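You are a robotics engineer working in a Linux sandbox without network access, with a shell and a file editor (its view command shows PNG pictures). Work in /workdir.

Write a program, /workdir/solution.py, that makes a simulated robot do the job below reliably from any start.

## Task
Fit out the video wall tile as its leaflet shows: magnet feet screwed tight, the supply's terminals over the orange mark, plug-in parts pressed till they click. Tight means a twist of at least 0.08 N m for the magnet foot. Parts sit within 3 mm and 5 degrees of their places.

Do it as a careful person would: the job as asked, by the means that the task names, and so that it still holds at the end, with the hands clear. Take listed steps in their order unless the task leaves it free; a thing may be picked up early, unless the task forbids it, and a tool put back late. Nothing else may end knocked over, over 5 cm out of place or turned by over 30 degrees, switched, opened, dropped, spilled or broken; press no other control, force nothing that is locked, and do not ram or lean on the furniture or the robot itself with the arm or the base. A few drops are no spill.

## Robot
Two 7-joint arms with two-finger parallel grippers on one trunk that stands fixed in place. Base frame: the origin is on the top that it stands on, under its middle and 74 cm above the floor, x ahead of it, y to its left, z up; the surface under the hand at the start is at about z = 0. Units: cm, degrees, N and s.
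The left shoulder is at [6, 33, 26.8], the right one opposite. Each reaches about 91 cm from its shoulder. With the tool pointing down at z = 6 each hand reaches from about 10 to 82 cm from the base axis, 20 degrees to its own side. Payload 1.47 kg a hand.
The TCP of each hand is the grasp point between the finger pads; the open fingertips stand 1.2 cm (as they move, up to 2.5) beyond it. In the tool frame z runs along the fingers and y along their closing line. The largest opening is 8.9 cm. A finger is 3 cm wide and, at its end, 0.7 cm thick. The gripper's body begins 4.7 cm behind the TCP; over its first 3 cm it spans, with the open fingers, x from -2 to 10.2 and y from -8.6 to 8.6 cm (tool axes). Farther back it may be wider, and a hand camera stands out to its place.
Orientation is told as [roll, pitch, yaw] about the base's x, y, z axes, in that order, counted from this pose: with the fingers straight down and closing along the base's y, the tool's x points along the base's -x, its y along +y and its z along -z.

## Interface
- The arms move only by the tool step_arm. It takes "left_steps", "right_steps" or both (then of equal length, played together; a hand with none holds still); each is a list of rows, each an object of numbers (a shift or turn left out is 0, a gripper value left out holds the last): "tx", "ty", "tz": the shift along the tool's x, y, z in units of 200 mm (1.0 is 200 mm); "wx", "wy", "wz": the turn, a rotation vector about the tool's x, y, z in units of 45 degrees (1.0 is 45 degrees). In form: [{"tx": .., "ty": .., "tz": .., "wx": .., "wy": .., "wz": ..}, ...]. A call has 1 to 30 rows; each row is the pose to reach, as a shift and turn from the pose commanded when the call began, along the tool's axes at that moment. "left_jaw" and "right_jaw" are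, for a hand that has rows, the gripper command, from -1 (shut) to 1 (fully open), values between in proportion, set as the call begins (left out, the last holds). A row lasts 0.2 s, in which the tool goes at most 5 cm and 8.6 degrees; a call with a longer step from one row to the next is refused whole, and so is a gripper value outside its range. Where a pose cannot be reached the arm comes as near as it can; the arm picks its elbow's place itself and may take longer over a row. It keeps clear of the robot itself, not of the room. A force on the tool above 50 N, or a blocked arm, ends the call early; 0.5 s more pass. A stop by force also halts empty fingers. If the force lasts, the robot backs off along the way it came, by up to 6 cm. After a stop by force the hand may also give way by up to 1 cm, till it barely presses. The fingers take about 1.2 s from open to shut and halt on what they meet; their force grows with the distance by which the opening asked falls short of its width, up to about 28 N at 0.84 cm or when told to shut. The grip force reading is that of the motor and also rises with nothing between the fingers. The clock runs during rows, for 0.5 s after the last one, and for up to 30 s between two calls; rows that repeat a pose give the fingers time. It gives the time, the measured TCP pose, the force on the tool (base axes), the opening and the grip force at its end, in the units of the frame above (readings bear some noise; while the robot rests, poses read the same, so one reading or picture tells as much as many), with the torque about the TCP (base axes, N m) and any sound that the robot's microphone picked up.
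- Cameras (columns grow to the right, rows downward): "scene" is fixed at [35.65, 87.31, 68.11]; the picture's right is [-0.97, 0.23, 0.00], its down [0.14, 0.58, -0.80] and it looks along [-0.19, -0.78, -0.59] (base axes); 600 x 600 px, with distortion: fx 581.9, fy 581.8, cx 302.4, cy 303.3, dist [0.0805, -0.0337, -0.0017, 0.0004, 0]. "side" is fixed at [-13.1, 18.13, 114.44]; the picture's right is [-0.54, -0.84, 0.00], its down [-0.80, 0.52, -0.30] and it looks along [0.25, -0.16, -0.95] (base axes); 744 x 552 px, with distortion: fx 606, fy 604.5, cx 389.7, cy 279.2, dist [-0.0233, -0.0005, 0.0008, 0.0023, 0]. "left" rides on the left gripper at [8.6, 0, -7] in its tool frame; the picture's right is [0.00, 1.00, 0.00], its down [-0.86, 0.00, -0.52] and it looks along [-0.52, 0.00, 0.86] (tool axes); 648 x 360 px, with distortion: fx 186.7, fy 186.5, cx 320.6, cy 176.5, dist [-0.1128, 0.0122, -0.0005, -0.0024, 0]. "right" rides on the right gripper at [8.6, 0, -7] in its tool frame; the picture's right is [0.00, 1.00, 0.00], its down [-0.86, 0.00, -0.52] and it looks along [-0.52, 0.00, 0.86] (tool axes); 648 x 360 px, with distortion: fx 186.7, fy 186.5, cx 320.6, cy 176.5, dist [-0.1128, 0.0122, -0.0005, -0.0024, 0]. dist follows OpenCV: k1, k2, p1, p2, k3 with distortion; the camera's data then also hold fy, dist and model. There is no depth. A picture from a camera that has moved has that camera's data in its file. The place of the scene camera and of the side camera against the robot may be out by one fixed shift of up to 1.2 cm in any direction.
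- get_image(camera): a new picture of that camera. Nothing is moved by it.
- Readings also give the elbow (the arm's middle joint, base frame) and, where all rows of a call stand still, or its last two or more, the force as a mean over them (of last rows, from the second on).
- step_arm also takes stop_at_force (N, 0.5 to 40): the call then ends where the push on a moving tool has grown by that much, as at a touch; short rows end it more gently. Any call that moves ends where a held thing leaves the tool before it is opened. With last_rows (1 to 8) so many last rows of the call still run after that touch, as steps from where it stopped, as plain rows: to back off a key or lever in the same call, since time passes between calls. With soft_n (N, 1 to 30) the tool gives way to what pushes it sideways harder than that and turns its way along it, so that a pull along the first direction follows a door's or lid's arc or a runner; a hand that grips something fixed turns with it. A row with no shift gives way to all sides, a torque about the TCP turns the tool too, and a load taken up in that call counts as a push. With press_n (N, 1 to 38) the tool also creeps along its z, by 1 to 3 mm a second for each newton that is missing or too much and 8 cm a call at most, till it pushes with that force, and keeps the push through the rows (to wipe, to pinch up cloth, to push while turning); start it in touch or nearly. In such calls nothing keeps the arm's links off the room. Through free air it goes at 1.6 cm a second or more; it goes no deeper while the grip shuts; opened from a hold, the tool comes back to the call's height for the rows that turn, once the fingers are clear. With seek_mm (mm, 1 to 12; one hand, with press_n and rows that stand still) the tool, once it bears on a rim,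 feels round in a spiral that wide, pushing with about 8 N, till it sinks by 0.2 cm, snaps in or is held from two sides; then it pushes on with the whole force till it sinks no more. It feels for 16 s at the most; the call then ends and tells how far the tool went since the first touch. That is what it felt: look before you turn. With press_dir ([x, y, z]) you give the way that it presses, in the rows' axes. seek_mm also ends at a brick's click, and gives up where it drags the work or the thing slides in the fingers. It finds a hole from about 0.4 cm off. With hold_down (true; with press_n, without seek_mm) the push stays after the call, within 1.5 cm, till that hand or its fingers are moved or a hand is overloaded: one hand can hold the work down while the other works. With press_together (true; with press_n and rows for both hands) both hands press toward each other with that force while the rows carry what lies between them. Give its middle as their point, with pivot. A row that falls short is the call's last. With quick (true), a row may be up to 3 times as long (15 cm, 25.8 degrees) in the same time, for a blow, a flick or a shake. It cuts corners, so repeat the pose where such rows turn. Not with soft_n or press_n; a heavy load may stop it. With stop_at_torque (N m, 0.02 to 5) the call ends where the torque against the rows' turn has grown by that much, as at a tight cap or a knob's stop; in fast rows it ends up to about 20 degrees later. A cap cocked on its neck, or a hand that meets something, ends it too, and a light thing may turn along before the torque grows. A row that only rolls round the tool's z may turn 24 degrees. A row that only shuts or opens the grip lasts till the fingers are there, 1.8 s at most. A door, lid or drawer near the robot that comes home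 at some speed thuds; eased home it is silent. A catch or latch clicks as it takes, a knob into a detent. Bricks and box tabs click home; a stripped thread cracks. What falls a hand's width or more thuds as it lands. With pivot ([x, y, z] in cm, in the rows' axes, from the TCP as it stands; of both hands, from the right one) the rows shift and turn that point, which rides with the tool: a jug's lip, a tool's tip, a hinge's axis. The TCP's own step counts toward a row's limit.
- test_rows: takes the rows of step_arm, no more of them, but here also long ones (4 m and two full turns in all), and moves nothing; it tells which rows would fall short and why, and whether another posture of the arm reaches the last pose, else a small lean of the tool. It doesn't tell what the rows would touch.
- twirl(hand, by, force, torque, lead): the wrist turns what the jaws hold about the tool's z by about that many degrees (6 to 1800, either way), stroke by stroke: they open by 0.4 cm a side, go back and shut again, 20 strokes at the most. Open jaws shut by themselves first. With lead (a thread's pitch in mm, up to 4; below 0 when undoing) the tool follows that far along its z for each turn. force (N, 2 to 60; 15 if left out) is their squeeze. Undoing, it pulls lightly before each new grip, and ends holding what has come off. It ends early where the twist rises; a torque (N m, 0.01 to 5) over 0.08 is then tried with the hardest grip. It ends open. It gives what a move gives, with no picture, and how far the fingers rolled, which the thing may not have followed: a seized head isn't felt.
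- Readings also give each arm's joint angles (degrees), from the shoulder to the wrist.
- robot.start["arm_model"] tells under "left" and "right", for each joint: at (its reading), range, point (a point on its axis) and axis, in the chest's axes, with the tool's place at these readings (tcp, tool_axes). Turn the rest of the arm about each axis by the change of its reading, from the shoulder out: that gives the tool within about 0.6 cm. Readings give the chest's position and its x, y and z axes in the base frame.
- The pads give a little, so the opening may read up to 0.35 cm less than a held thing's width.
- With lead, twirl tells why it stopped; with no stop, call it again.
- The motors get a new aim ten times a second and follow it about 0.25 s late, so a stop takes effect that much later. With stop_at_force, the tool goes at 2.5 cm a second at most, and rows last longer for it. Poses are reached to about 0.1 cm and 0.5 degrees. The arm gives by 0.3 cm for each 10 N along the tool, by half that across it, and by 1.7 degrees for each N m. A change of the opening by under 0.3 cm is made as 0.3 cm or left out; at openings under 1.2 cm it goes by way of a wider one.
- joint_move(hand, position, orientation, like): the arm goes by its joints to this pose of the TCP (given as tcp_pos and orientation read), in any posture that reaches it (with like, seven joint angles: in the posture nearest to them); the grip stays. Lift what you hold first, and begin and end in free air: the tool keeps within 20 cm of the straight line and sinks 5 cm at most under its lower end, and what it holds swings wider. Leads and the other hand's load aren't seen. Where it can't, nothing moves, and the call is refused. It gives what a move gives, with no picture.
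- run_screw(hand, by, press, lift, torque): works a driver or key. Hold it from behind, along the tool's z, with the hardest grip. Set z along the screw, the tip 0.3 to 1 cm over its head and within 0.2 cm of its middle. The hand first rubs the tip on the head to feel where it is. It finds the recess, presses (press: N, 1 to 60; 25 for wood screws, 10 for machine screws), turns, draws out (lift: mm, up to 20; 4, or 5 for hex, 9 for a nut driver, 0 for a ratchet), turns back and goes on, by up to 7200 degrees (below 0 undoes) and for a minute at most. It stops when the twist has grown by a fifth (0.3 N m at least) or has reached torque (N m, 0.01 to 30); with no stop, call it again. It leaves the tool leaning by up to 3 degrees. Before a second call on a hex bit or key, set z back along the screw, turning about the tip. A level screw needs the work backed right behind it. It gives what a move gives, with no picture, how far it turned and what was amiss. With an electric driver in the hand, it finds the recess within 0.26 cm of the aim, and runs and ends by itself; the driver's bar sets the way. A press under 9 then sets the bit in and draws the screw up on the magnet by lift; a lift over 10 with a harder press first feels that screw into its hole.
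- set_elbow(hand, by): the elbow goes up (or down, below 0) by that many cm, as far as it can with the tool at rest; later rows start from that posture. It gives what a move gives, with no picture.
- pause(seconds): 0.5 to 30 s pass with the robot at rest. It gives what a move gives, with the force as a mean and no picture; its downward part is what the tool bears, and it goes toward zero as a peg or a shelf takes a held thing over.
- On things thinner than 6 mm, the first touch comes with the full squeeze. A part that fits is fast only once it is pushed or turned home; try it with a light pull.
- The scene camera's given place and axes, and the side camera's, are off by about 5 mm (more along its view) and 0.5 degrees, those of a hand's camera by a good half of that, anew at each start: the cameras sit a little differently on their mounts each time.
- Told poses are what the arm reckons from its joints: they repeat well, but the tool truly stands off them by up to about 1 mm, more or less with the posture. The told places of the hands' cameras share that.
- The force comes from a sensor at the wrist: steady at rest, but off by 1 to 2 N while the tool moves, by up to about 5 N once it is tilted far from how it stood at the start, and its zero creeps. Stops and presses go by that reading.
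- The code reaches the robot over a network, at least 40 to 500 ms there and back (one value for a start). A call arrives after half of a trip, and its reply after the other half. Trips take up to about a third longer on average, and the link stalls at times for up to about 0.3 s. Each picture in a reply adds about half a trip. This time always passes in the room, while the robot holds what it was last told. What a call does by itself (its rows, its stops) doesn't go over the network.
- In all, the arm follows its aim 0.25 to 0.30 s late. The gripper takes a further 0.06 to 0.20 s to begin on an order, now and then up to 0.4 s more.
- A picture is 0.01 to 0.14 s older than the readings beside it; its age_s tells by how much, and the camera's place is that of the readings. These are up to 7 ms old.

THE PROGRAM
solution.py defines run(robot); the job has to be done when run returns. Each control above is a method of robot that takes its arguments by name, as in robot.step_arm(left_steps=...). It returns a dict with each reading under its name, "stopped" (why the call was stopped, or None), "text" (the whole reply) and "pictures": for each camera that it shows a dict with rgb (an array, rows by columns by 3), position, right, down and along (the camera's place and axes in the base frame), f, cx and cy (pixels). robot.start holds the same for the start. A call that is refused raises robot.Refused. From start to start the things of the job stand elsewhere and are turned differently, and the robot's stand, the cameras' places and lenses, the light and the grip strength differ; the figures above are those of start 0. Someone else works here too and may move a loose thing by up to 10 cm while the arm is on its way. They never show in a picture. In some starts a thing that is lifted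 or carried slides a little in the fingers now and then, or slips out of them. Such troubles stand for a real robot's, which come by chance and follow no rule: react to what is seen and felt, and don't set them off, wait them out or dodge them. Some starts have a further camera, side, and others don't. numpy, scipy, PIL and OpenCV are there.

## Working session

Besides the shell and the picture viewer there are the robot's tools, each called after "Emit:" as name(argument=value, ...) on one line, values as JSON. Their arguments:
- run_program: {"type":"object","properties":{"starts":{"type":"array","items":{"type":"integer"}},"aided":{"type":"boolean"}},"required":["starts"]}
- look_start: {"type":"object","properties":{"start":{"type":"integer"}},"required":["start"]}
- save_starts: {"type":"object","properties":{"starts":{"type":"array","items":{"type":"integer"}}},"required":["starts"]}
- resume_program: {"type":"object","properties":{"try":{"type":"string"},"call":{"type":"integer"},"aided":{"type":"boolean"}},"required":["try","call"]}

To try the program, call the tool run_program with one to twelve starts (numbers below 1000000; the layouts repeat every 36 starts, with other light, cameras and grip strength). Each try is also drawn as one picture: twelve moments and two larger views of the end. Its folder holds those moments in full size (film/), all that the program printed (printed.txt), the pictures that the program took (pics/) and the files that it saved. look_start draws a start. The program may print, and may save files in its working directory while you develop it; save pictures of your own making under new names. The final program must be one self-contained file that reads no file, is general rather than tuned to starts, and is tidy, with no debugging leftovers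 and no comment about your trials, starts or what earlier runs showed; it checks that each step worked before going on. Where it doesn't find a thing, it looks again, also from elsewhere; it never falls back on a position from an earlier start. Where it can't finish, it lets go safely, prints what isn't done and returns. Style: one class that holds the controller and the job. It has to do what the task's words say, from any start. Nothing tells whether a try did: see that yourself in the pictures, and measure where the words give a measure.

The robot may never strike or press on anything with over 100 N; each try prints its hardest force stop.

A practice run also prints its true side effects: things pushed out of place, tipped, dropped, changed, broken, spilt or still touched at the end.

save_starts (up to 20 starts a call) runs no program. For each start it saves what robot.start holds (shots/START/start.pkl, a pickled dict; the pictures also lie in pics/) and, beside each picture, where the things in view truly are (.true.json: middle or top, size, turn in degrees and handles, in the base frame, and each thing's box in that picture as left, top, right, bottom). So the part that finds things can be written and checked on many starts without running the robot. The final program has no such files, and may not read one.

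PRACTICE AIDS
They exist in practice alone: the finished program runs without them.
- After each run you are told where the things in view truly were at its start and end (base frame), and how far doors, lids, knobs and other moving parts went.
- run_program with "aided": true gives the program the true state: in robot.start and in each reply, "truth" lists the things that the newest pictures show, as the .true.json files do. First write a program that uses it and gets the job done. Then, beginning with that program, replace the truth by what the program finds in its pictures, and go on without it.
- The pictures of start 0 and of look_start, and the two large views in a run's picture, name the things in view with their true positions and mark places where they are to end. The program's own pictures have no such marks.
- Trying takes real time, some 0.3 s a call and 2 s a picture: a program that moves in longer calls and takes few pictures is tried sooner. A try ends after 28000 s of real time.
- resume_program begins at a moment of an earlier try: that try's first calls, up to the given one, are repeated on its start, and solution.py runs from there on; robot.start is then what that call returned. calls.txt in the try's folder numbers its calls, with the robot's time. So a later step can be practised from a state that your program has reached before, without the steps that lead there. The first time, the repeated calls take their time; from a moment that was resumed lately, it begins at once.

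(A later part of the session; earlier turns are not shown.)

```bash
cd /workdir && cat src/h_find.py src/i_plan.py
```

```text
    # ------------------------------------------------------------------ finding things

    def find_tile(self):
        """Finds the tile from high up, then measures it and the leaflet from near."""
        for spot in ((32, -15), (32, -40), (32, 10), (32, -65), (32, 35), (50, -15), (15, -15)):
            view = self.look_at((*spot, 0), 44)
            for find in search(scan(view, [], spot, 90), TILE_REST, 0.45)[:2] if view else []:
                near = self.look_at(carry(find.place, (-4, 0, 2)), 30) or view
                place, support = align(TILE, find.place, [near], (1, 1, 0, 0, 0, 6), reaches=(8, 6, 4, 3, 2, 1.5))
                if support > 0.45:
                    face, support = align(LEAFLET, place @ pose((15.9, 0, 0)) @ LEAFLET_LEAN, [near, view],
                                          (1.5, 1.5, 0, 0, 0, 2), reaches=(12, 8, 5, 3, 2))
                    self.tile, self.leaflet = place, face @ inv(LEAFLET_LEAN)
                    return
        raise Setback("the tile is not to be found")

    def fixed_things(self):
        return [Record(body=TILE, place=self.tile), Record(body=FIXTURE, place=self.tile),
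                Record(body=LEAFLET_STAND, place=self.leaflet)] + self.fitted

    def ground_things(self):
        return self.fixed_things() + self.holders

    def on_bench(self, points):
        """Which points lie over this job's part of the table."""
        local = carry(inv(self.tile), points)
        posts = np.min([np.linalg.norm((points - arm.points[0])[:, :2], axis=1) for arm in self.arms.values()], axis=0)
        return ((points[:, 0] > -4.8) & (local[:, 0] < 36) & (local[:, 1] > -56) & (local[:, 1] < 52)
                & (np.abs(local[:, :2]).max(1) > 12.5) & (posts > 6.5))

    def on_bench_or_tile(self, points):
        return self.on_bench(points) | (np.abs(carry(inv(self.tile), points)[..., :2]).max(-1) < 16)

    def rests_of(self, *kinds):
        return [rest for made in kinds for rest in made.rests + made.fallen * (made.name in self.upset)]

    def detect(self, looks, size, rests, known, least, within=None):
        """The things in squares of some views. What explains most of a picture is believed first."""
        finds, believed = [], []
        for view, centre in looks:
            patch = scan(view, known, centre, size, within or self.on_bench)
            finds += [find for rest in rests for find in search(patch, rest, min(least, 0.42))]
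        for find in sorted(finds, key=lambda find: -find.gain):
            ray = middle(find) + np.outer(np.arange(-2, 3, 0.4), unit(find.view.camera[:3, 3] - middle(find)))
            if (box_distances(ray, blocks_of(believed)).min() > 0.3
                    and all(np.linalg.norm(middle(find) - middle(thing)) > 1.5 for thing in believed)):
                find.place = align(find.body, find.place, [find.view], (0.4, 0.4, 0, 0, 0, 8), reaches=(3, 2, 1.5))[0]
                find.like = likeness(find.view, find.body, find.place, known)
                if find.like > least:
                    believed.append(find)
        return believed

    def detect_parts(self, looks, size, sought=None):
        """The parts in some views. For one that has fallen, the tile is searched too and less likeness will do."""
        known = self.ground_things()
        finds = self.detect(looks, size, self.rests_of(*filter(self.free_seats, PARTS)), known, 0.56)
        if sought and sought.name in self.upset:
            others = known + [find for find in finds if find.kind is not sought]
            faint = self.detect(looks, size, self.rests_of(sought), others, 0.33, self.on_bench_or_tile)
            finds += [find for find in faint if box_distances(middle(find), blocks_of(finds)) > 1
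                      and box_distances(middle(find), blocks_of(self.fitted)) > 0]
        return self.discount(finds)

    def others(self, part):
        """The loose parts beside one: of each kind the likeliest finds, as many as are still to be fitted."""
        finds = [thing for thing in sorted(self.loose, key=lambda thing: -thing.like) if thing is not part and thing.like > 0.5]
        return [thing for made in PARTS for thing in
                [thing for thing in finds if thing.kind is made][:max(len(self.free_seats(made)) - (part.kind is made), 0)]]

    def discount(self, finds):
        """Lowers the belief in finds where a closer look has shown nothing before."""
        for find, (made, point) in itertools.product(finds, self.phantoms):
            find.like *= 0.8 if find.kind is made and np.linalg.norm((middle(find) - point)[:2]) < 1.5 else 1
        return sorted(finds, key=lambda find: -find.like)

    def survey(self, spots, sought=None):
        """Looks at spots given in the tile's frame and notes all that lies about."""
        points = [carry(self.tile, (*spot, 0)) for spot in spots]
        looks = [(view, point) for point in points for view in [self.look_at(point, 30)] if view]
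        holders = self.holders + self.detect(looks, 44, self.rests_of(*HOLDERS), self.fixed_things(), 0.5)
        self.holders = list({holder.kind.name: holder for holder in sorted(holders, key=lambda find: find.like)}.values())
        self.loose, self.album = self.detect_parts(looks, 44, sought), self.album or looks

    def trace(self, made, near):
        """Takes pictures of the first survey again: what has turned up since may be a part that has got lost."""
        added, finds = self.fitted + [thing for thing in self.loose if thing.kind is not made and thing.like > 1], []
        for old, point in sorted(self.album, key=lambda look: np.linalg.norm(look[1] - near)):
            view = self.see_again(old)
            if view:
                patch = since(old, scan(view, self.ground_things() + added, point, 44, self.on_bench_or_tile), added)
                fresh = [find for rest in self.rests_of(made) for find in search(patch, rest, 0.2)]
                for find in fresh:
                    find.like, find.traced = find.score * (1 + unit(view.camera[:3, 3] - middle(find))[2]), True
                finds += self.discount(fresh)
            if max((find.like for find in finds), default=0) > 1.4:
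                break
        traced = []
        for find in sorted(finds, key=lambda find: -find.like):
            if len(traced) < 2 and box_distances(middle(find), blocks_of(traced)) > 1.5:
                traced.append(find)
        self.note("traced", *[(*middle(find).round(1), find.like) for find in traced])
        self.loose = traced + [thing for thing in self.loose
                               if thing.kind is not made or box_distances(middle(thing), blocks_of(traced)) > 1]

    def examine(self, thing):
        """Finds a part anew in near views, and how it rests. One that was traced is sure to be near its spot."""
        first = self.look_at(middle(thing), 19) or self.look_at(middle(thing), 27) or self.look_at(middle(thing), 38)
        if first is None:
            thing.like -= 0.3
            raise Setback("no camera gets a view of it")
        traced, finds = getattr(thing, "traced", False), self.detect_parts([(first, middle(thing))], 30, thing.kind)
        finds = [find for find in finds if np.linalg.norm((middle(find) - middle(thing))[:2]) < 13]
        thing.like = likeness(first, thing.body, thing.place, self.ground_things()) - 0.15
        part = min([thing] + [find for find in finds if find.kind is thing.kind],
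                   key=lambda find: np.linalg.norm((middle(find) - middle(thing))[:2]) - (4 if traced else 30) * find.like)
        finds = [part] + [find for find in finds if box_distances(middle(find), blocks_of([part])) > 0.3]
        self.loose = [find for find in finds if find is not part] + [
            old for old in self.loose if old is not thing and box_distances(middle(old), blocks_of(finds)) > 0.7]
        views = [first]
        for _ in range(2):
            view = self.look_at(middle(part), 17, [first.hand], views) or self.look_at(middle(part), 20, unlike=views)
            views += [view] if view else []
            fit = self.measure(part, views)
            if fit.score > 1.35 and not fit.tilted or fit.score < 0.7:
                break
        if fit.score < 1.05 - 0.2 * traced - 0.01 * self.setbacks:
            self.phantoms.append((part.kind, middle(part)))
            raise Setback("it is not where it was thought to be")
        part.rest, part.body, part.place, part.tilted = fit.rest, fit.rest.body, fit.place, fit.tilted
        part.like, part.traced = 0.8 - 0.02 * self.setbacks, traced
        self.loose = [part] + [thing for thing in self.loose
                               if box_distances(carry(thing.place, thing.body.core), blocks_of([part])).min() > 0]
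        return part

    def measure(self, part, views):
        """Tries each way that a part may rest against some views; gives the one that fits best."""
        known, solid = self.ground_things() + self.others(part), blocks_of(self.fixed_things()[:2] + self.holders)

        def tried(rest, place, freedom, tilted=False):
            place, support = align(rest.body, place, views, freedom, place[:3, :3] if tilted else np.eye(3),
                                   (7, 5, 3, 2, 1.5) if tilted else (5, 3, 2, 1.5))
            looks = np.mean([likeness(view, rest.body, place, known) for view in views])
            points = carry(place, rest.body.points)
            on_table = abs(points[:, 2].min()) < 0.05
            borne = points[:, 2].min() > -0.3 and box_distances(points - (0, 0, 0.45), blocks_of(known)).min() < 0
            buried, twice = (box_distances(carry(place, rest.body.core), blocks).min() < -0.05
                             for blocks in (solid, blocks_of(self.fitted)))
            return Record(rest=rest, place=place, tilted=tilted,
                          score=support + looks - 0.06 * tilted - 0.3 * (not (borne or on_table and not tilted))
                          - 0.4 * buried - twice)

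        sight = views[0].camera[:3, 3] - middle(part)
        lowest = carry(part.place, part.body.corners)[:, 2].min()
        places = [pose(sight * (height - lowest) / sight[2]) @ part.place for height in np.arange(0, lowest + 3, 0.3)]
        likeliest = max(places, key=lambda place: likeness(views[-1], part.body, place, known))
        trials = [tried(rest, place @ inv(part.rest.pose) @ flat(0, 0, 0, yaw) @ rest.pose,
                        (0.4, 0.4, rise, 0, 0, 12 if rest.period else 0))
                  for place, rise in ((places[0], 0), (likeliest, 0.3)) for rest in self.rests_of(part.kind)
                  for yaw in range(0, rest.period or 1, 90 if rest is part.rest or part.rest.period else 30)]
        best = max(trials, key=lambda trial: trial.score)
        trials += [tried(best.rest, best.place @ pose(shift * X), (0.4, 0.4, 0.1, 0, 0, 5))
                   for shift in (-1.6, -0.8, 0.8, 1.6) if part.body.radius > 3.5]
        trials.sort(key=lambda trial: -trial.score)
        leans = [np.eye(3)] + [rot(axis, angle) for axis in "xy" for angle in (-35, -17, 17, 35)]
        freedom = (0.4, 0.4, 0.4, 10, 10, 0 if len(part.kind.turns) > 2 else 10)
        for level in trials[:1 if trials[0].score > 1.45 else 3]:
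            centre = pose(carry(level.place, level.rest.body.middle), (level.place @ inv(level.rest.pose))[:3, :3])
            for lean in leans[:1 if trials[0].score > 1.45 else None]:
                place = centre @ pose(turn=lean) @ inv(centre) @ level.place
                sunk = min(carry(place, level.rest.body.corners)[:, 2].min(), 0)
                trial = tried(level.rest, pose(-sight * sunk / sight[2]) @ place, freedom, True)
                trials += [trial] if gap(trial.place, level.place)[1] > 4 else []
        best = max(trials, key=lambda trial: trial.score)
        self.note("measured", [best.rest is r for r in self.rests_of(part.kind)].index(True), carry(best.place, best.rest.body.middle), np.sort([t.score for t in trials])[::-1][:3], "TILTED" * best.tilted, np.degrees(np.arccos(best.place[2, 2].clip(-1, 1))))
        return best

    # ------------------------------------------------------------------ planning

    def surroundings(self, point, part):
        """The blocks that a hand at work on a part near a point has to keep off."""
        things = self.ground_things() + self.others(part)
        return self.room() + [item for item in blocks_of(things) if box_distances(point, [item]) < 16]

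    def approaches(self, part, place, choices, hands=HANDS, besides=(), turns=None):
        """The ways to come down on a part at a place with some grasps, the best first. besides: things yet to come."""
        pairs = [(grasp, turn @ grasp.pose) for grasp in choices for turn in turns or part.kind.turns]
        pairs = [pair for pair in pairs if (place @ pair[1])[2, 2] < -0.65]
        if not pairs:
            return []
        tools, widths = place @ np.array([pair[1] for pair in pairs]), np.array([pair[0].width for pair in pairs])
        blocks, ways = self.surroundings(place[:3, 3], part) + blocks_of(besides), []
        gaps = np.zeros((len(tools), 1 + len(PLAY)))
        for width, (column, play) in itertools.product(set(widths), enumerate((0,) + PLAY)):
            balls, chosen = self.hand_spheres(None, width + play), widths == width
            centres = balls[:, :3] @ tools[chosen, :3, :3].transpose(0, 2, 1) + tools[chosen, None, :3, 3]
            room = np.minimum(box_distances(centres, blocks), centres[..., 2] + 0.7) - balls[:, 3]
            gaps[chosen, column] = np.where((centres[..., 2] - balls[:, 3]).min(1) > 0, room.min(1), -1)
        worth = np.minimum(np.minimum(gaps[:, :1], gaps[:, 1:]), 0.3 * np.array(PLAY))
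        free = np.flatnonzero(worth.max(1) > -0.02)
        for hand in hands if len(free) else ():
            low, reached = self.postures(hand, tools[free])
            high, also = self.inverse(hand, tools[free] @ HOVER, low)
            own, room = np.min([(self.best_clearance(hand, joints, 4), self.room_clearance(hand, joints, self.room(), 4))
                                for joints in (low, high)], axis=0)
            cost = (np.maximum(self.strain(low), self.strain(high)) + np.maximum(2.5 - room, 0)
                    + (1 + 0.3 * self.setbacks) * np.maximum(2 - own, 0) ** 2
                    + 6 * (0.45 - worth[free].max(1)) + np.degrees(np.arccos(-tools[free, 2, 2].clip(-1, 1))) / 15
                    + 4 * self.failures_near(hand, high))
            for row in np.flatnonzero(reached & also & (room > 0.3) & (own > -0.6) & (np.abs(high - low).max(1) < 35)):
                grasp, turned = pairs[free[row]]
                ways.append(Record(hand=hand, grasp=grasp, pose=turned, joints=high[row], cost=cost[row] + grasp.cost,
                                   opening=grasp.width + PLAY[worth[free[row]].argmax()]))
        return sorted(ways, key=lambda way: way.cost)

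    def plan(self, part, aside=False):
        """How to take a part up, and the seat it then goes to or the place where it is laid down first; or None."""
        def meant_to(*uses):
            return [grasp for grasp in part.kind.grasps if grasp.use in uses]

        def straight(place):
            plans = [Record(way=way, seat=seat, fit=fit, relay=None, cost=way.cost + fit.cost)
                     for way in self.approaches(part, place, meant_to("fit", "give"))[:60] for seat, fit in fits
                     if (fit.grasp is way.grasp and fit.hand == way.hand
                         or way.grasp.use == "give" and fit.hand != way.hand and not fit.grasp.cost)]
            return min(plans, key=lambda plan: plan.cost, default=Record(cost=np.inf))

        fits = list({(id(seat), way.hand, id(way.grasp)): (seat, way) for seat in self.free_seats(part.kind) for way in
                     self.approaches(part, self.tile @ seat, meant_to("fit"))[::-1]}.values())
        best, least = straight(part.place), min((fit.cost for _, fit in fits), default=0)
        best.cost += np.inf if aside else 8 * part.tilted
        takes = self.approaches(part, part.place, meant_to("move", "give")) if best.cost > least + 4 else []
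        # A foot topples when it is stood on the table, so it goes to its socket however it is held.
        topples = part.kind.joint == "screwed" and part.rest is not part.kind.rests[1] and part.rest.pose[2, 2] > 0
        for way in list({(way.hand, id(way.grasp)): way for way in takes[::-1]}.values())[::-1][:8] if topples else ():
            for seat in self.free_seats(part.kind):
                for fit in self.approaches(part, self.tile @ seat, [way.grasp], [way.hand])[:1]:
                    if way.cost + fit.cost + 2 < best.cost:
                        best = Record(way=way, seat=seat, fit=fit, relay=None, cost=way.cost + fit.cost + 2)
        for place in self.free_places(part) if takes and not (topples and np.isfinite(best.cost)) else ():
            later = straight(place).cost
            puts = self.approaches(part, place, meant_to("move", "give")) if later < least + 3 else []
            for put in puts:
                way = next((way for way in takes if way.hand == put.hand and way.grasp is put.grasp), None)
                if way and way.cost + put.cost + later + 2 < best.cost:
                    best = Record(way=way, relay=place, cost=way.cost + put.cost + later + 2)
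            if best.cost < takes[0].cost + least + 4:
                break
        return best if np.isfinite(best.cost) else None

    def free_places(self, part):
        """Poses on the open table where a part may be laid down as it rests now, the handiest first."""
        points = np.array([(x, y, 0.0) for x in range(6, 62, 2) for y in range(-60, 50, 2)])
        turns = [flat(0, 0, 0, yaw) @ part.rest.pose for yaw in range(0, part.rest.period or 1, 45)]
        points = points[self.on_bench(points) & (carry(inv(self.tile), points)[:, 1] < 38)]
        outlines = points[:, None, None] + np.array([carry(turn, part.kind.balls[:, :3]) for turn in turns]) * (1, 1, 0)
        things = self.ground_things() + self.others(part)
        reaches = np.array([np.linalg.norm(outlines - arm.points[0] * (1, 1, 0), axis=-1) for arm in self.arms.values()])
        room = np.minimum.reduce([box_distances(outlines + (0, 0, 0.3), self.room() + blocks_of(things)), reaches.min(0) - 10,
                                  np.linalg.norm(outlines, axis=-1) - 7]).min(-1) - part.kind.balls[0, 3]
        cost = np.where(room > 1, np.abs(reaches.mean(-1) - 42).sum(0) / 10 - np.minimum(room, 5), np.inf)
        for _ in range(8):
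            best = cost.min(1).argmin()
            for turn in np.argsort(cost[best]):
                if np.isfinite(cost[best, turn]):
                    yield pose(points[best]) @ turns[turn]
            cost[np.linalg.norm(points - points[best], axis=1) < 8] = np.inf

    def shoves(self, part):
        """Ways to push a part with the shut fingertips to where it has more room: each with the push's shift."""
        centre, outline = middle(part), carry(part.place, part.body.points)
        blocks, floor = self.surroundings(centre, part), max(outline[:, 2].min(), 0)
        posts = np.array([arm.points[0] for arm in self.arms.values()] + [np.zeros(3)])[:, :2]

        def room(shift):
            moved = outline + shift + (0, 0, 0.25)
            return min(box_distances(moved, blocks).min(), np.linalg.norm(moved[:, None, :2] - posts, axis=-1).min() - 7.5)

        ways = []
        for yaw in range(0, 360, 30):
            place, ahead = flat(*centre[:2], floor, yaw), rot("z", yaw)[:, 0]
            gaps = np.array([room(ahead * length) for length in range(9)])
            gaps[np.minimum.accumulate(gaps) < min(gaps[0], 0) - 0.25] = -9
            length = 2 + (np.minimum(gaps, 4) + 0.02 * np.arange(9))[2:].argmax()
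            if gaps[length] > -9 and (floor > 2 or self.on_bench(np.array([centre + (length + 4) * ahead]))[0]):
                rear = carry(inv(place), outline)[:, 0].min() - 0.4
                tips = [grasp for half, closing in ((0.8, X), (1.55, Y)) for lean in (0, -25, 25) for side in (0, -0.6, 0.6)
                        for grasp in grasps("push", 0, (rear - half, side, 0.3 + abs(lean) / (40 if half < 1 else 90)),
                                            rot("x", lean) @ -Z, rot("x", lean) @ closing, abs(side))]
                ends = self.approaches(part, pose(length * ahead) @ place, tips, turns=[np.eye(4)])
                ways += [Record(way=way, place=place, shift=length * ahead, cost=way.cost + end.cost - 3 * min(gaps[length], 4))
                         for way in self.approaches(part, place, tips, turns=[np.eye(4)]) for end in ends
                         if end.grasp is way.grasp and end.hand == way.hand]
        return sorted(ways, key=lambda way: way.cost)

    def meeting(self, giver, fit):
        """Postures in which one hand holds its part out and the other can take it as it is to be fitted."""
        part, taker = self.held[giver], OTHER[giver]
        takes = [part.in_hand @ turn @ fit.grasp.pose for turn in part.kind.turns]
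        across = min(abs(take[1, 1]) for take in takes) + 0.05
        takes = [take for take in takes if abs(take[1, 1]) < across]
        toward = 90 if giver == "right" else -90
        turns = [rot("z", toward + yaw) @ rot("y", -lean) @ DOWN @ rot("z", spin)
                 for yaw in range(-60, 61, 20) for lean in (30, 45, 60, 75, 90) for spin in range(0, 360, 90)]
        points = np.array(list(itertools.product((18, 24, 30, 38, 46), range(-24, 25, 8), (9, 12, 15))))
        over_tile = np.clip(17 - np.abs(carry(inv(self.tile), points)[:, :2]).max(1), 0, 4) / 3
        extras = over_tile + np.abs(points[:, 1]) / 40 + points[:, 2] / 4
        pairs = [(pose(point, turn) @ pose(-part.in_hand[:3, 3]), take, extra) for turn in turns for take in takes
                 if (turn @ take[:3, 2])[2] < 0.1 for point, extra in zip(points, extras)]
        pairs = [pairs[index] for index in self.random.permutation(len(pairs))[:1500]]
        gives, takes, cost = (np.array(values) for values in zip(*pairs))
        giving, reached = self.postures(giver, gives)
        taking, also = self.postures(taker, gives @ takes @ STAND_OFF[0])
        closed, near = self.inverse(taker, gives @ takes, taking)
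        kept = np.flatnonzero(reached & also & near & (np.abs(closed - taking).max(1) < 25))
        width, blocks = fit.grasp.width + PLAY[0], self.obstacles()
        room = np.minimum.reduce([self.room_clearance(giver, giving[kept], blocks),
                                  self.clearance(taker, taking[kept], blocks, width, giving[kept]),
                                  self.robot_clearance(giver, giving[kept], None, taking[kept]),
                                  self.room_clearance(taker, closed[kept], blocks, width)])
        cost = (cost[kept] + self.strain(giving[kept]) + self.strain(taking[kept]) + self.strain(closed[kept])
                + np.maximum(3 - room, 0) + np.where(room > 1, 0, np.inf))
        return [Record(give=gives[kept[row]], take=takes[kept[row]], giving=giving[kept[row]], taking=taking[kept[row]],
                       cost=cost[row]) for row in np.argsort(cost)[:6] if np.isfinite(cost[row])]
```

```bash
cd /workdir && cat src/j_hand.py src/k_fit.py
```

```text
    # ------------------------------------------------------------------ handling

    def reach(self, way, place):
        """Brings a hand to where it waits before it comes down on a place."""
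        goal = place @ way.pose
        if not self.go(way.hand, way.joints, goal @ (LOW_HOVER if self.held[way.hand] else HOVER)):
            raise Setback("there is no free way for the arm")
        if not self.can_glide(way.hand, goal @ pose((0, 0, -3)), goal):
            self.failed[way.hand].append(way.joints)
            raise Setback("the arm cannot come down there")

    def grasp(self, hand, part, grasp, in_hand, anyhow=False):
        """Closes in on a part, stopping at a touch, and shuts the fingers on it. anyhow: another hold will do too."""
        start, goal, opening = self.tool(hand), part.place @ inv(in_hand), self.width(hand)
        self.failed[hand].append(self.joints(hand))
        self.glide(hand, goal @ pose((0, 0, max((inv(goal) @ start)[2, 3], -4.5))))
        if self.glide(hand, goal, 0.35, stop_at_force=5):
            self.set_jaws(hand, 0)
            as_meant = abs(self.width(hand) - grasp.width + 0.05) < min(0.3, 0.5 * grasp.width)
            if as_meant or anyhow and 0.7 < self.width(hand) < opening - 0.3:
                self.upset += [] if as_meant else [part.kind.name]
                self.loose = [thing for thing in self.loose if thing is not part]
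                short = (inv(self.tool(hand)) @ goal)[:3, 3] * (1, 0, 1)
                self.held[hand], part.in_hand, part.width = part, pose(short) @ in_hand, self.width(hand)
                part.centred = grasp.use == "fit"
                self.failed[hand].pop()
                return
            self.note("width", self.width(hand))
            self.set_jaws(hand, opening)
        self.glide(hand, start)
        self.upset.append(part.kind.name)
        raise Setback("the fingers did not get hold of it")

    def let_go(self, hand, place, opening):
        """Leaves the held part at a place and draws the hand back."""
        part, self.held[hand] = self.held[hand], None
        part.place, part.like = place, 2
        self.loose.append(part)
        self.set_jaws(hand, opening)
        self.glide(hand, self.tool(hand) @ HOVER, 1.5)

    def lift(self, hand):
        """Raises the held part gently, once it is out from under the leaflet; leaves it where it is if it is caught."""
        part, start = self.held[hand], self.tool(hand)
        corners = carry(inv(self.leaflet) @ start @ part.in_hand, part.body.points)
        behind = corners[(corners[:, 0] > -0.5) & (corners[:, 0] > corners[:, 2] / 2 - 0.8), 1]
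        if len(behind) and np.abs(behind).min() < 22.5:
            start = pose(self.leaflet[:3, 1] * np.sign(behind[0]) * (23 - np.abs(behind).min()) + (0, 0, 0.15)) @ start
            self.glide(hand, start, 0.2, stop_at_force=5)
        raised = pose((0, 0, 1.3)) @ start
        self.glide(hand, raised, 0.2, stop_at_force=8)
        if self.state["stopped"] and start[2, 3] < 9:
            self.failed[hand].append(self.joints(hand))
            self.upset.append(part.kind.name)
            self.let_go(hand, start @ part.in_hand, part.width + PLAY[2])
            raise Setback("it is caught")
        self.glide(hand, raised @ pose((0, 0, -2)), 0.5, stop_at_force=12)

    def take(self, part, way, anyhow):
        """Makes sure from right above that a part is still there, and lifts it."""
        hand = way.hand
        self.set_jaws(hand, way.opening)
        self.reach(way, part.place)
        view = self.see(hand)
        place = align(part.body, part.place, [view], (0.3, 0.3, 0, 0, 0, 4 if part.rest.period else 0))[0]
        like = likeness(view, part.body, place, self.ground_things())
        self.note("take", hand, way.grasp.use, way.grasp.width, way.opening, gap(place, part.place), like, way.cost)
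        if like < 0.45 - 0.04 * self.setbacks:
            self.upset.append(part.kind.name)
            raise Setback("it is no longer where it was")
        part.place = place
        self.grasp(hand, part, way.grasp, inv(way.pose), anyhow)
        self.lift(hand)

    def ways_down(self, hand, place):
        """The ways to bring a held part to a place."""
        part = self.held[hand]
        return self.approaches(part, place, [Record(width=part.width, cost=0, pose=inv(part.in_hand))], [hand])

    def put_down(self, hand, first=()):
        """Lays a held part on the open table, in one of some poses if that can be done."""
        part = self.held[hand]
        for place in itertools.chain(first, self.free_places(part)):
            for way in self.ways_down(hand, place)[:1]:
                self.reach(way, place)
                self.glide(hand, pose((0, 0, 2)) @ place @ way.pose)
                self.glide(hand, pose((0, 0, -0.5)) @ place @ way.pose, 0.15, stop_at_force=3)
                return self.let_go(hand, self.tool(hand) @ part.in_hand, way.opening)
        raise Setback("there is no room to put it down")

    def shove(self, part):
        """Pushes a part that cannot be taken to where it has more room."""
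        options = self.shoves(part)
        if not options:
            raise Setback("the fingers have no room to take it or to push it")
        way, start = options[0].way, options[0].place @ options[0].way.pose
        self.note("shove", way.hand, options[0].shift, options[0].cost)
        self.set_jaws(way.hand, 0)
        self.reach(way, options[0].place)
        self.failed[way.hand].append(way.joints)
        self.upset.append(part.kind.name)
        self.glide(way.hand, start @ pose((0, 0, -4)))
        if self.glide(way.hand, start, 0.3, stop_at_force=4):
            self.glide(way.hand, pose(options[0].shift) @ start, 0.4, stop_at_force=5)
            shift = (self.tool(way.hand) - start)[:3, 3]
            part.place = pose(shift * (1, 1, 0)) @ part.place
            self.glide(way.hand, pose(-0.4 * unit(options[0].shift)) @ self.tool(way.hand))
        self.glide(way.hand, self.tool(way.hand) @ HOVER, 1.5)

    def hand_over(self, giver, fit):
        """Passes a part to the other hand, which takes it by its top."""
        part, taker = self.held[giver], OTHER[giver]
        self.set_jaws(taker, fit.grasp.width + PLAY[0])
        for option in self.meeting(giver, fit):
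            take = option.give @ option.take
            if (self.go(giver, option.giving, option.give) and self.travel(taker, option.taking, take @ STAND_OFF[0])
                    and self.can_glide(taker, take @ STAND_OFF[1], take)):
                break
        else:
            raise Setback("the hands cannot meet")
        views = [self.see(taker)]
        self.glide(taker, take @ STAND_OFF[1])
        views.append(self.see(taker))
        expected = self.tool(giver) @ part.in_hand
        part.place, support = align(part.kind.body, expected, views, (0.3, 0.3, 0.3, 0, 5, 0), self.tool(giver)[:3, :3],
                                    (8, 5, 3, 2, 1.5))
        self.note("meet", gap(part.place, expected), support, (inv(self.tool(giver)) @ part.place)[:3, 3] - part.in_hand[:3, 3], option.cost, option.give[:3, 3])
        taken = Record(**{**vars(part), "rest": part.kind.rests[0], "body": part.kind.body})
        self.grasp(taker, taken, fit.grasp, inv(option.take) @ part.in_hand)
        self.held[giver] = None
        self.set_jaws(giver, part.width + PLAY[1])
        self.glide(giver, self.tool(giver) @ pose((0, 0, -9)), 1.5)

    # ------------------------------------------------------------------ fitting

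    def nudge(self, hand, shift):
        """Shifts the pose that a hand is told to keep; under load the hand itself goes less far."""
        step = np.array(shift) @ self.tool(hand)[:3, :3] / 20
        return self.call("step_arm", **{hand + "_steps": [dict(zip(("tx", "ty", "tz"), map(float, step)))]})

    def touch(self, hand, goal, high, low):
        """Feels downward from one height over a tool pose to another; gives where from that pose the tool stopped."""
        under = goal[2, 3] + high - self.tool(hand)[2, 3]
        if under > 0:
            self.nudge(hand, (0, 0, under + 0.2))
        self.glide(hand, pose((0, 0, high + 0.15)) @ goal, 1)
        self.glide(hand, pose((0, 0, high)) @ goal, 1)
        self.unloaded = self.force(hand)
        self.glide(hand, pose((0, 0, low)) @ goal, 0.1, stop_at_force=3)
        return self.tool(hand)[:3, 3] - goal[:3, 3]

    def push(self, hand, most, lowest=0.0, firm=0.8):
        """Pushes down ever harder till something clicks or the tool is down at a height.

        The tool gives way to the sides, and is drawn back to where it began the more the firmer it is to be.
        """
        start = self.tool(hand)[:3, 3]
        for _ in range(int(most / 1.5)):
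            felt, place = self.force(hand) - self.unloaded, self.tool(hand)[:3, 3]
            if self.clicked() or felt[2] > most - 1 or place[2] < lowest:
                break
            aside = 0.022 * felt + firm * (start - place)
            if self.nudge(hand, (*aside[:2], -np.clip(0.03 * (most - felt[2]), 0.05, 0.2)))["stopped"]:
                break
        self.note("push", felt, self.sounds, self.tool(hand)[2, 3] - lowest, (place - start)[:2], _) if most > 15 else None

    def clicked(self):
        return "snap" in self.sounds

    def ease_off(self, hand):
        self.nudge(hand, (self.force(hand) - self.unloaded) * (0.015, 0.015, 0.035))

    def sight(self, hand, seat):
        """Measures the held part and its socket in one picture.

        Gives the tool's pose with the part on its seat, and the line of sight, along which the picture tells little.
        """
        part, view = self.held[hand], self.see(hand)
        held = view.tool @ part.in_hand
        ray = unit(carry(held, part.body.middle) - view.camera[:3, 3])
        across = axes(np.cross(view.tool[:3, 1], ray), ray)
        (place, level_fit), (turned, turned_fit) = (
            align(part.body, held, [view], (0.15, 0.02, 0, 0, turn, 0), across, (6, 4, 3, 2, 1.5)) for turn in (0, 4))
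        self.note("in hand", ((carry(place, part.body.middle) - carry(held, part.body.middle)) @ across)[:2],
                  Rotation.from_matrix(turned[:3, :3] @ held[:3, :3].T).as_rotvec(degrees=True) @ across[:, 1], level_fit, turned_fit)
        if gap(turned, held)[1] > 11 + self.setbacks and turned_fit > level_fit:
            part.in_hand, part.centred = inv(view.tool) @ turned, False
            raise Setback("it has turned in the fingers")
        part.in_hand = inv(view.tool) @ place
        view.screens += [(thing.body, thing.place) for thing in self.fitted] + [(part.body, place)]
        tile = align(TILE, self.tile, [view], (0.15, 0.15, 0.05, 0.1, 0.1, 0.3))[0]
        socket = around(TILE, seat[:3, 3], part.body.radius + 1.8)
        tile = align(socket, tile, [view], (0.1, 0.1, 0, 0, 0, 0), reaches=(3, 2, 1.5))[0]
        spot = pose((tile @ seat)[:3, 3], (self.tile @ seat)[:3, :3])
        return min(spot @ part.kind.turns @ inv(part.in_hand), key=lambda tool: gap(tool, view.tool)[1]), ray

    def enter(self, hand, seated, ray):
        """Touches the socket's rim to learn how low the part hangs, then probes till it sinks in or the socket yields."""
        made = self.held[hand].kind
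        lower = self.touch(hand, seated @ pose((0, 0.45, 0)), made.rim + 0.9, made.rim - 0.6)[2] - made.rim
        self.note("rim", lower)
        if abs(lower) > 0.6 and not self.clicked():
            raise Setback("it does not meet its socket")
        seated = pose(lower * ray / ray[2]) @ seated
        spots = np.array(list(itertools.product(np.arange(-20, 21) / 50, np.arange(-12, 13) / 50, [0])))
        chances = np.exp(-np.linalg.norm(spots / (0.12, 0.07, 1), axis=1))
        spots = spots @ seated[:3, :3].T * (1, 1, 0)
        depth = 0.15 if made.joint == "screwed" else 0.3
        for _ in range(14):
            if self.clicked():
                return self.tool(hand)
            aim = spots[chances.argmax()]
            touched = self.touch(hand, pose(aim) @ seated, made.rim + 0.3, -0.1)[2]
            if touched > made.rim + 0.35 and not self.clicked():
                raise Setback("it has slid in the fingers")
            if made.joint != "screwed" and touched > made.rim - depth:
                self.push(hand, 11, firm=0)
            reached = self.tool(hand)[:3, 3] - seated[:3, 3]
            self.note("probe", aim @ seated[:3, :2], reached @ seated[:3, :2], made.rim - touched, made.rim - reached[2])
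            if reached[2] < made.rim - depth or touched - reached[2] > 0.1:
                return pose(reached * (1, 1, 0)) @ seated
            self.ease_off(hand)
            for tried, width in ((reached, 0.08), (aim, 0.03)):
                chances *= 1 - 0.97 * np.exp(-(np.linalg.norm((spots - tried)[:, :2], axis=1) / width) ** 4)
        raise Setback("it does not go into its socket")

    def screw(self, hand):
        """Turns a foot till it is tight; tells whether it is, and whether it went in all the way in this go."""
        part, self.held[hand], start, turned = self.held[hand], None, self.tool(hand), 0
        while True:
            reply = self.call("twirl", hand=hand, by=750, force=15, torque=0.12, lead=0.7)
            turned += reply.get("fingers rolled", 0)
            if reply["stopped"] or not reply.get("fingers rolled") or turned > 3500:
                break
            self.glide(hand, pose(start[:3, 3] - (0, 0, 0.07 * min(turned / 360, 6)), self.tool(hand)[:3, :3]), 0.2)
        self.note("turned", turned, reply["stopped"], self.sounds)
        self.held[hand], part.tight = part, "twist" in (reply["stopped"] or "")
        return part.tight and turned > 1500

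    def drive(self, hand, seat, seated, opening):
        """Screws or pushes a part into the socket that it has entered and lets go; tells whether it is surely fast."""
        part = self.held[hand]
        if part.kind.joint == "screwed":
            fast = part.centred and self.screw(hand)
        else:
            self.push(hand, 38 if part.kind.joint == "plugged" else 24, seated[2, 3] - 0.15)
            fast = self.clicked()
            self.ease_off(hand)
        self.note("at", self.tool(hand)[:3, 3] - seated[:3, 3])
        part.closing = self.tool(hand)[:3, 1]
        self.let_go(hand, self.tile @ seat, opening)
        return fast

    def press_home(self, part):
        """Feels with the shut fingertips how far a part stands above its seat, and presses on it if it does.

        Gives the height that is left: 0 once the part is home, None if it is not in its socket.
        """
        top, height = 9 - cast(part.body, (0, 0, 9), np.array([(0, 0, 8)]))[1][0], None
        for may_press in (part.kind.joint != "screwed", True, False):
            way = min(self.approaches(part, part.place, grasps("press", 0, (0, 0, top - 0.15))), default=None,
                      key=lambda way: way.cost + max(85 - way.joints[3], 0) / 10 + 4 * self.failures_near(way.hand, way.joints)
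                      + np.abs(way.joints - self.joints(way.hand)).max() / 60)
            if way is None:
                break
            hand, home = way.hand, part.place @ way.pose
            self.set_jaws(hand, 0)
            self.reach(way, part.place)
            height = self.touch(hand, home, part.kind.rim + 0.6, -0.4)[2]
            self.note("top", hand, height)
            proud = 0.17 < height < part.kind.rim + 0.3
            if proud and may_press:
                self.push(hand, 46 if part.kind.joint == "plugged" else 25, home[2, 3] - 0.3)
                self.ease_off(hand)
            self.glide(hand, home @ HOVER, 1.5)
            if abs(height) <= 0.17 or self.clicked():
                return 0
            if not (proud and may_press):
                return height if proud else None
            self.failed[hand].append(way.joints)
        return height

    def secure(self, part, seat):
        """Brings home a part that stands in a seat: by its top, or with a fresh grip across the last, which rights it.

        If neither helps, the part is taken out again.
        """
        for last in (False, False, True):
            height = self.press_home(part)
            if height == 0 and getattr(part, "tight", part.kind.joint != "screwed"):
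                return
            self.upset.append(part.kind.name)
            ways = self.approaches(part, part.place, [grasp for grasp in part.kind.grasps if grasp.use == "fit"])
            if height is None or not ways:
                raise Setback("it is not in its seat")
            way = min(ways, key=lambda way: way.cost + 8 * abs((part.place @ way.pose)[:3, 1] @ getattr(part, "closing", Z)))
            self.set_jaws(way.hand, way.opening)
            self.reach(way, part.place)
            seated, part.place = part.place @ way.pose, pose((0, 0, height)) @ part.place
            self.grasp(way.hand, part, way.grasp, inv(way.pose))
            if last:
                self.lift(way.hand)
                raise Setback("it does not go home")
            if self.drive(way.hand, seat, seated, way.opening):
                return

    def insert(self, hand, seat):
        """Brings a held part into the mouth of its socket; gives the tool's pose for it when seated, and room to let go."""
        screwed, sense = self.held[hand].kind.joint == "screwed", np.sign(self.arms[hand].axes[6, 2])
        way = min(self.ways_down(hand, self.tile @ seat), default=None,
                  key=lambda way: way.cost + screwed * max(sense * way.joints[6], 0) / 80)
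        if way is None:
            raise Setback("it cannot be fitted as it is held")
        self.reach(way, self.tile @ seat)
        self.failed[hand].append(way.joints)
        self.glide(hand, pose((0, 0, 3.5)) @ self.tile @ seat @ way.pose)
        self.sounds = ""
        seated = self.enter(hand, *self.sight(hand, seat))
        self.failed[hand].pop()
        return seated, way.opening

    def install(self, hand, seat):
        """Sets a held part into a seat and makes sure that it is fast there. A foot is tried from several sides."""
        part = self.held[hand]
        for again in (part.kind.joint == "screwed",) * 3 + (False,):
            try:
                seated, opening = self.insert(hand, seat)
                break
            except Setback as setback:
                if not (again and self.held[hand]):
                    raise
                self.log(f"{part.kind.name}: {setback}")
                self.back_off(hand)
        if not self.drive(hand, seat, seated, opening):
            self.secure(part, seat)
        self.tick_off(part, seat)
```

```bash
cd /workdir && cat src/l_job.py dev.py job.py job3.py; cat dl.sh lg.sh
```

```text
    # ------------------------------------------------------------------ the job

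    def free_seats(self, made):
        return [seat for seat in made.seats if all(thing.seat is not seat for thing in self.fitted)]

    def tick_off(self, part, seat):
        part.seat, self.setbacks, self.searches, self.failed = seat, 0, 0, {hand: [] for hand in HANDS}
        self.fitted.append(part)
        self.loose = [thing for thing in self.loose if thing is not part and self.free_seats(thing.kind)]
        self.log(part.kind.name, "fitted")

    def move_aside(self, thing):
        """Lays a part down on the open table."""
        part = self.examine(thing)
        plan = self.plan(part, aside=True)
        if plan is None:
            raise Setback(f"the {part.kind.name} cannot be moved aside")
        self.take(part, plan.way, True)
        self.put_down(plan.way.hand, [plan.relay])

    def free_tight_spot(self, made):
        """Moves a part that would be hard to get at once the earlier ones stand on the tile; tells if there was one."""
        earlier = itertools.takewhile(lambda other: other is not made, PARTS)
        besides = [Record(body=other.body, place=self.tile @ seat) for other in earlier for seat in other.seats]
        for thing in self.loose:
            if thing.kind is made and np.abs(carry(inv(self.tile), middle(thing))).max() < 26:
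                now, later = (min((way.cost for way in self.approaches(thing, thing.place, made.grasps, HANDS, more)),
                                  default=99) for more in ([], besides))
                if later > now + 3:
                    self.note("tight", now, later)
                    self.move_aside(thing)
                    return True
        return False

    def make_room(self, part):
        """Leaves a part that cannot be taken till last, moves a neighbour away, or else pushes it into the open."""
        near = [thing for thing in self.others(part) if thing.kind.joint != "screwed"
                and box_distances(carry(part.place, part.body.points), blocks_of([thing])).min() < 3]
        if self.setbacks < len(self.free_seats(part.kind)) - 1:
            part.like = 0.52
        elif near and self.setbacks % 3 < 2:
            self.move_aside(near[self.setbacks % len(near)])
        else:
            self.shove(part)
        raise Setback("the fingers had no room to take it")

    def look_for(self, made):
        """Searches the table for a part: by what has changed, and every other time afresh from new places."""
        near, self.slipped_at = self.slipped_at, None
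        self.searches = self.searches + 1 if near is None else 1
        self.upset.append(made.name)
        if self.searches % 2:
            self.trace(made, self.tile[:3, 3] if near is None else near)
        else:
            self.survey(SPOTS + self.random.uniform(-7, 7, (len(SPOTS), 2)), made)
        raise Setback("it had to be searched for")

    def advance(self, made):
        """Fits a part of a kind to one of its free seats, or else does what has to come first."""
        found = [thing for thing in self.loose if thing.kind is made and thing.like > 0]
        if self.slipped_at is not None or not found or self.setbacks % 6 == 5:
            return self.look_for(made)
        part = self.examine(max(found, key=lambda thing: thing.like))
        for seat, turn in itertools.product(self.free_seats(made), made.turns):
            distance, angle = gap(part.place, self.tile @ seat @ turn)
            if distance < 0.9 and angle < 15:
                part.place, self.sounds = self.tile @ seat, ""
                self.secure(part, seat)
                return self.tick_off(part, seat)
        plan, rest = self.plan(part), part.rest
        if plan is None or self.setbacks % 6 == 4 and plan.way.cost > 6:
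            return self.make_room(part)
        self.take(part, plan.way, plan.relay is not None)
        if plan.relay is not None:
            return self.put_down(plan.way.hand, [plan.relay])
        if plan.fit.hand != plan.way.hand:
            self.hand_over(plan.way.hand, plan.fit)
            if made.body.radius > 3.5 and any(rest is fallen for fallen in made.fallen):
                return self.put_down(plan.fit.hand)
        self.install(plan.fit.hand, plan.seat)

    def back_off(self, hand):
        """Draws a hand back from what it is near."""
        back = self.tool(hand) @ pose((0, 0, -5))
        now, then = self.clearance(hand, np.vstack([self.joints(hand), self.inverse(hand, back, [self.joints(hand)])[0]]),
                                   self.obstacles())
        if self.held[hand] and back[2, 2] < -0.65 and now < 1.5:
            self.lift(hand)
        elif now < min(1.5, then):
            self.glide(hand, back, 0.5, stop_at_force=12)

    def recover(self):
        """Frees the hands, and lays down what they hold."""
        for hand in sorted(HANDS, key=lambda hand: bool(self.held[hand])):
            self.back_off(hand)
        for hand in HANDS:
            if self.held[hand]:
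                self.put_down(hand)

    def persist(self, step, made, done, tries):
        """Repeats a step for a kind of part till it is done, and begins anew after each setback."""
        self.setbacks = 0
        for _ in range(2 * tries * len(made.seats)):
            try:
                self.recover()
                if done(step(made)):
                    return True
            except (Setback, self.robot.Refused) as setback:
                self.log(f"{made.name}: {setback}")
                self.setbacks += 1
            if self.setbacks >= tries:
                break
        return False

    def withdraw(self):
        """Leaves the hands empty and clear of the work."""
        for _ in range(3):
            try:
                self.recover()
                break
            except (Setback, self.robot.Refused) as setback:
                self.log(setback)
        for hand in HANDS:
            if self.held[hand]:
                self.glide(hand, pose((0, 0, -14)) @ self.tool(hand), 0.5, stop_at_force=4)
                self.let_go(hand, self.tool(hand), self.width(hand) + PLAY[0])
            self.go(hand, self.homes[hand][0])

    def run(self):
        try:
            self.find_tile()
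            self.survey(SPOTS)
            for made in PARTS:
                self.persist(self.free_tight_spot, made, lambda moved: not moved, 4)
            for made in PARTS:
                if not self.persist(self.advance, made, lambda _: not self.free_seats(made), 30):
                    raise Setback(f"gave up on the {made.name}")
        except (Setback, self.robot.Refused) as setback:
            self.log(setback)
        self.withdraw()
        missing = [f"{made.name} ({len(self.free_seats(made))})" for made in PARTS if self.free_seats(made)]
        self.log("not fitted: " + ", ".join(missing) if missing else "the tile is fitted out")


def run(robot):
    TileFitter(robot).run()
import pickle,io,time as _time
REG=[o for k in PARTS+HOLDERS for o in [k,k.body,*k.rests,*k.fallen,*[r.body for r in k.rests+k.fallen],*k.seats,*k.grasps]]
IDS={id(o):i+1 for i,o in enumerate(REG)}
np.set_printoptions(precision=2,suppress=True,linewidth=170)
class Dev(TileFitter):
    def __init__(s,robot):
        s.pics=[]; s.np=0; super().__init__(robot)
    def snap(s,cam,tag=''):
        r=s.robot.get_image(camera=cam); p=r['pictures'][cam]
        s.dump_pics(); s.np+=1; s.pics.append(dict(p,tag=tag,cam=cam,truth=r.get('truth'),rd={k:v for k,v in s.state.items() if k not in('pictures','truth')}))
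        return p
    tag=''
    def log(s,*w):
        with open('log.txt','a') as f: print(f"[{s.state['time']:.0f}]",*w,file=f)
    def note(s,*w):
        s.log(*[np.round(x,2) if isinstance(x,(float,np.floating,tuple)) else x for x in w])
    def take_picture(s,h):
        import sys
        f=sys._getframe(2); tag=f.f_code.co_name
        if tag in('look_at',): tag=f.f_back.f_code.co_name
        s.call('pause',seconds=.5); p=s.snap(h,tag)
        s.pics[-1].update(mount=s.cameras[h].mount,gain=s.cameras[h].gain,tile=s.tile,leaflet=s.leaflet,held={a:(b.kind.name,b.in_hand) for a,b in s.held.items() if b},fitted=[(t.kind.name,t.place) for t in s.fitted],holders=[(t.kind.name,t.place) for t in s.holders])
        s.log('pic',s.np-1,tag,h[0])
        for a,b in s.held.items():
            T=[t for t in s.pics[-1]['truth'] or [] if b and t['name']==b.kind.name]
            if T:
                E=s.tool(a)@b.in_hand; c=carry(E,b.body.middle); t=min(T,key=lambda t:np.linalg.norm(t['centre']-c))
                s.note('TRUE',a,(t['centre']-c)@s.tool(a)[:3,:3],'tilt',t['tilt'],np.degrees(np.arccos(min(1,E[2,2]))))
        return p['rgb']
    verbose=False
    def call(s,name,**a):
        try: r=super().call(name,**a)
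        except Setback:
            s.log('  LOST in',name,[s.tool(h)[:3,3] for h in HANDS],s.state['stopped'],s.state.get('heard')); raise
        extra={k:v for k,v in r.items() if not k.startswith(('left_','right_','chest','stop')) and 'joints allow' not in k and 'head pan' not in k and k not in('time','text','pictures','truth')}
        if r['stopped'] and 'as was asked' not in r['stopped'] and name!='twirl' or s.verbose or set(extra)-{'fingers rolled','strokes'} and extra.get('heard')!='snap':
            h=a.get('hand') or ('left' if 'left_steps' in a else 'right')
            s.log('  >',name,h[0],*[f'{k}={v}' for k,v in a.items() if not k.endswith('steps') and k not in('hand','like','position','orientation')],'tcp',s.tool(h)[:3,3],'F',s.force(h),'mean',r.get(h+'_mean force'),'M',np.array(r[h+'_moment']),'w',s.width(h),'|',(r['stopped'] or '').split('; the commanded')[0].replace('the force on the tool ',''),extra or '')
        return r
    states=[]
    def keep(s,tag):
        f=io.BytesIO(); P=pickle.Pickler(f); P.persistent_id=lambda o:IDS.get(id(o))
        for t in s.loose+s.fitted+s.holders+[b for b in s.held.values() if b]: t.view=None
        P.dump({k:getattr(s,k) for k in('slipped_at','searches','tile','leaflet','holders','loose','fitted','held','upset','phantoms','failed','setbacks')}|{'cameras':{h:Record(**{**vars(c),'frames':[c.frames[0][:1,:1]]*8 if c.frames else [],'table':[]}) for h,c in s.cameras.items()}})
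        s.states.append((s.state['time'],tag,f.getvalue()))
    def restore(s,run):
        L=pickle.load(open(f'/workdir/runs/{run}/states.pkl','rb')); t,tag,b=min(L,key=lambda e:abs(e[0]-s.state['time']))
        U=pickle.Unpickler(io.BytesIO(b)); U.persistent_load=lambda i:REG[i-1]; C=s.cameras; vars(s).update(U.load()); [setattr(s.cameras[h],'optics',C[h].optics) for h in HANDS]; s.log('restored',t,tag)
    def advance(s,made):
        s.keep('advance'); s.log('--',made.name); return super().advance(made)
    def install(s,h,seat):
        s.held[h].seat=seat; s.keep('install'); return super().install(h,seat)
    def dump(s):
        pickle.dump(s.states,open('states.pkl','wb')); s.dump_pics()
    def dump_pics(s):
        with open('pics.pkl','ab') as f:
            for p in s.pics: pickle.dump(dict(p,rgb=cv2.imencode('.png',p['rgb'])[1]),f)
        s.pics=[]
    def goto(s,h,T,margin=0):
        q,ok=s.postures(h,T)
        c=s.clearance(h,q,s.obstacles())[0]
        if not ok[0] or c<margin: raise RuntimeError(('skip',h,T[:3,3],ok,c,q))
        r=s.travel(h,q[0],T)
        if not r: raise RuntimeError(('travel failed',h,T[:3,3]))
        return r
def down(x,y,z,yaw=0,pitch=0): return pose((x,y,z),rot('z',yaw)@rot('y',pitch)@DOWN)
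def run(robot):
    s=Dev(robot)
    try: s.run()
    except Exception:
        import traceback; s.log(traceback.format_exc()); print('EXC')
    finally:
        s.dump(); print('fitted',len(s.fitted),'t',s.state['time'])
class Stress(Dev):
    """drops parts on their way, as a slip would"""
    KINDS=range(0,10); DROPS=1; LIMIT=15
    def __init__(s,robot):
        super().__init__(robot); s.R=np.random.default_rng(int(abs(s.state['left_tcp_pos'][0]*1000+s.cameras['left'].optics['focal'][0]*100))); s.due=s.DROPS; s.armed=False; s.sunk=0
    def drop(s,h):
        part=s.held[h]; s.due-=1; s.armed=False
        if part.kind.joint=='screwed' and s.R.random()<0 and s.tool(h)[2,2]<-.9:
            T=s.tool(h)@pose(turn=rot('x',s.R.choice([-40,40])))
            q,ok=s.inverse(h,T,[s.joints(h)])
            if ok[0] and s.clearance(h,q,s.obstacles())[0]>1: s.glide(h,T)
        P=s.tool(h)@part.in_hand; c=carry(P,part.body.middle); s.held[h]=None
        s.set_jaws(h,part.width+1); s.call('pause',seconds=1.5); s.snap(h,'drop')
        T=[t for t in s.pics[-1]['truth'] or [] if t['name']==part.kind.name and not any(np.linalg.norm(middle(f)-t['centre'])<.9 for f in s.fitted+[x for x in s.others(part) if x.like>.56])]
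        t=min(T,key=lambda t:np.linalg.norm((t['centre']-c)[:2]),default=None)
        s.note('DROP',part.kind.name,c.round(1),'tilt',round(np.degrees(np.arccos(P[2,2].clip(-1,1)))),'->',t and (t['centre'],t['tilt']).__str__(),'TILE' if t and np.abs(carry(inv(s.tile),t['centre'])[:2]).max()<12.6 else '')
        s.upset.append(part.kind.name); s.slipped_at=s.tool(h)[:3,3]
        if t and t['centre'][2]<.3: s.slipped_at=None; s.skip(part.kind,'SUNK')
        raise Setback('dropped')
    def skip(s,made,why):
        s.log(why,made.name); s.fitted.append(Record(kind=made,body=made.body,place=pose((0,0,-300)),seat=s.free_seats(made)[0])); s.due=s.DROPS; s.setbacks=0
    def hop(s,h,*a,**k):
        r=super().hop(h,*a,**k)
        if s.held[h] and not s.held[OTHER[h]] and s.due>0 and s.tool(h)[0,3]>8 and s.R.random()<.17: s.drop(h)
        return r
    def sight(s,h,seat):
        if s.due>0: s.drop(h)
        return super().sight(h,seat)
    def tick_off(s,p,seat): s.due=s.DROPS if p.kind.joint=='screwed' else 1; return super().tick_off(p,seat)
    def screw(s,h):
        part,s.held[h]=s.held[h],None; r=s.call('twirl',hand=h,by=400,force=15,torque=.12,lead=.7); s.held[h]=part; part.tight=True
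        s.note('turned',r.get('fingers rolled'),r['stopped']); return not r['stopped']
    def run(s):
        s.find_tile(); s.survey(SPOTS)
        for made in PARTS: s.due=0; s.persist(s.free_tight_spot,made,lambda moved:not moved,4)
        for i in s.KINDS:
            made=PARTS[i]; s.due=s.DROPS
            while s.free_seats(made):
                if not s.persist(s.advance,made,lambda _:not s.free_seats(made),s.LIMIT):
                    s.skip(made,'GAVEUP')
                    if i==1: s.skip(PARTS[2],'SKIPPED')
        s.withdraw()
def run(robot):
    s=Stress(robot)
    try: s.run()
    except Exception:
        import traceback; s.log(traceback.format_exc()); print('EXC')
    finally:
        s.dump()
#!/bin/bash
# one line per drop: dl.sh run start [t0 t1]
./lg.sh $1 $2 $3 $4 | grep "DROP\|traced\|measured\|GAVE\|SUNK\| fitted$\|\] [a-z ]*: \|shove\|LOST\|Error" | grep -v "dropped\|searched" | sed 's/np.float64//g; s/ [a-z]* [a-z]* fitted$/ OK/; s/^\[[0-9]*\] [a-z ]*: //; s/it is not where it was thought to be/NT/; s/the fingers did not get hold of it/nohold/; s/the fingers have no room to take it or to push it/NOPUSH/; s/the fingers had no room to take it/noroom/; s/no camera gets a view of it/noview/; s/it is no longer where it was/gone/; s/it slipped out of the fingers/SLIP/; s/the arm cannot come down there/nodown/; s/there is no free way for the arm/noway/; s/measured \([0-9]\) \(\[[^]]*\]\) \[\([0-9.]*\)[^]]*\]/m\1\2\3/; s/TILTED /T/; s/ \(0\|90\|180\|42\)\.0$//; s/\(\.[0-9]\)[0-9]\([] ]\)/\1\2/g; s/  */ /g; s/DROP [a-z]* /DROP /; s/\] m/]m/; s/^\[[0-9]*\] \(traced\|OK\|GAVE\|SUNK\)/\1/' | cut -c1-110 | tr '\n' '|' | sed 's/|\(\[[0-9]*\] \(DROP\| *LOST\)\)/\n\1/g' | awk -v n=${MIN:-0} 'gsub(/\|/,"|")>=n' | cut -c1-${CAP:-700}; echo
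#!/bin/bash
# lg.sh run start [from-time] [to-time]
grep -v "^\[[0-9]*\] pic" runs/$1_start$2/log.txt | awk -v a=${3:-0} -v b=${4:-99999} '{t=substr($1,2)+0; if(!/^\[/ || (t>=a&&t<=b))print}' | sed 's/  */ /g; s/\[ /\[/g; s/ \]/\]/g; s/the twist at the wrist rose to the torque asked for/tight/; s/magnet foot/foot/' | cut -c1-170
```

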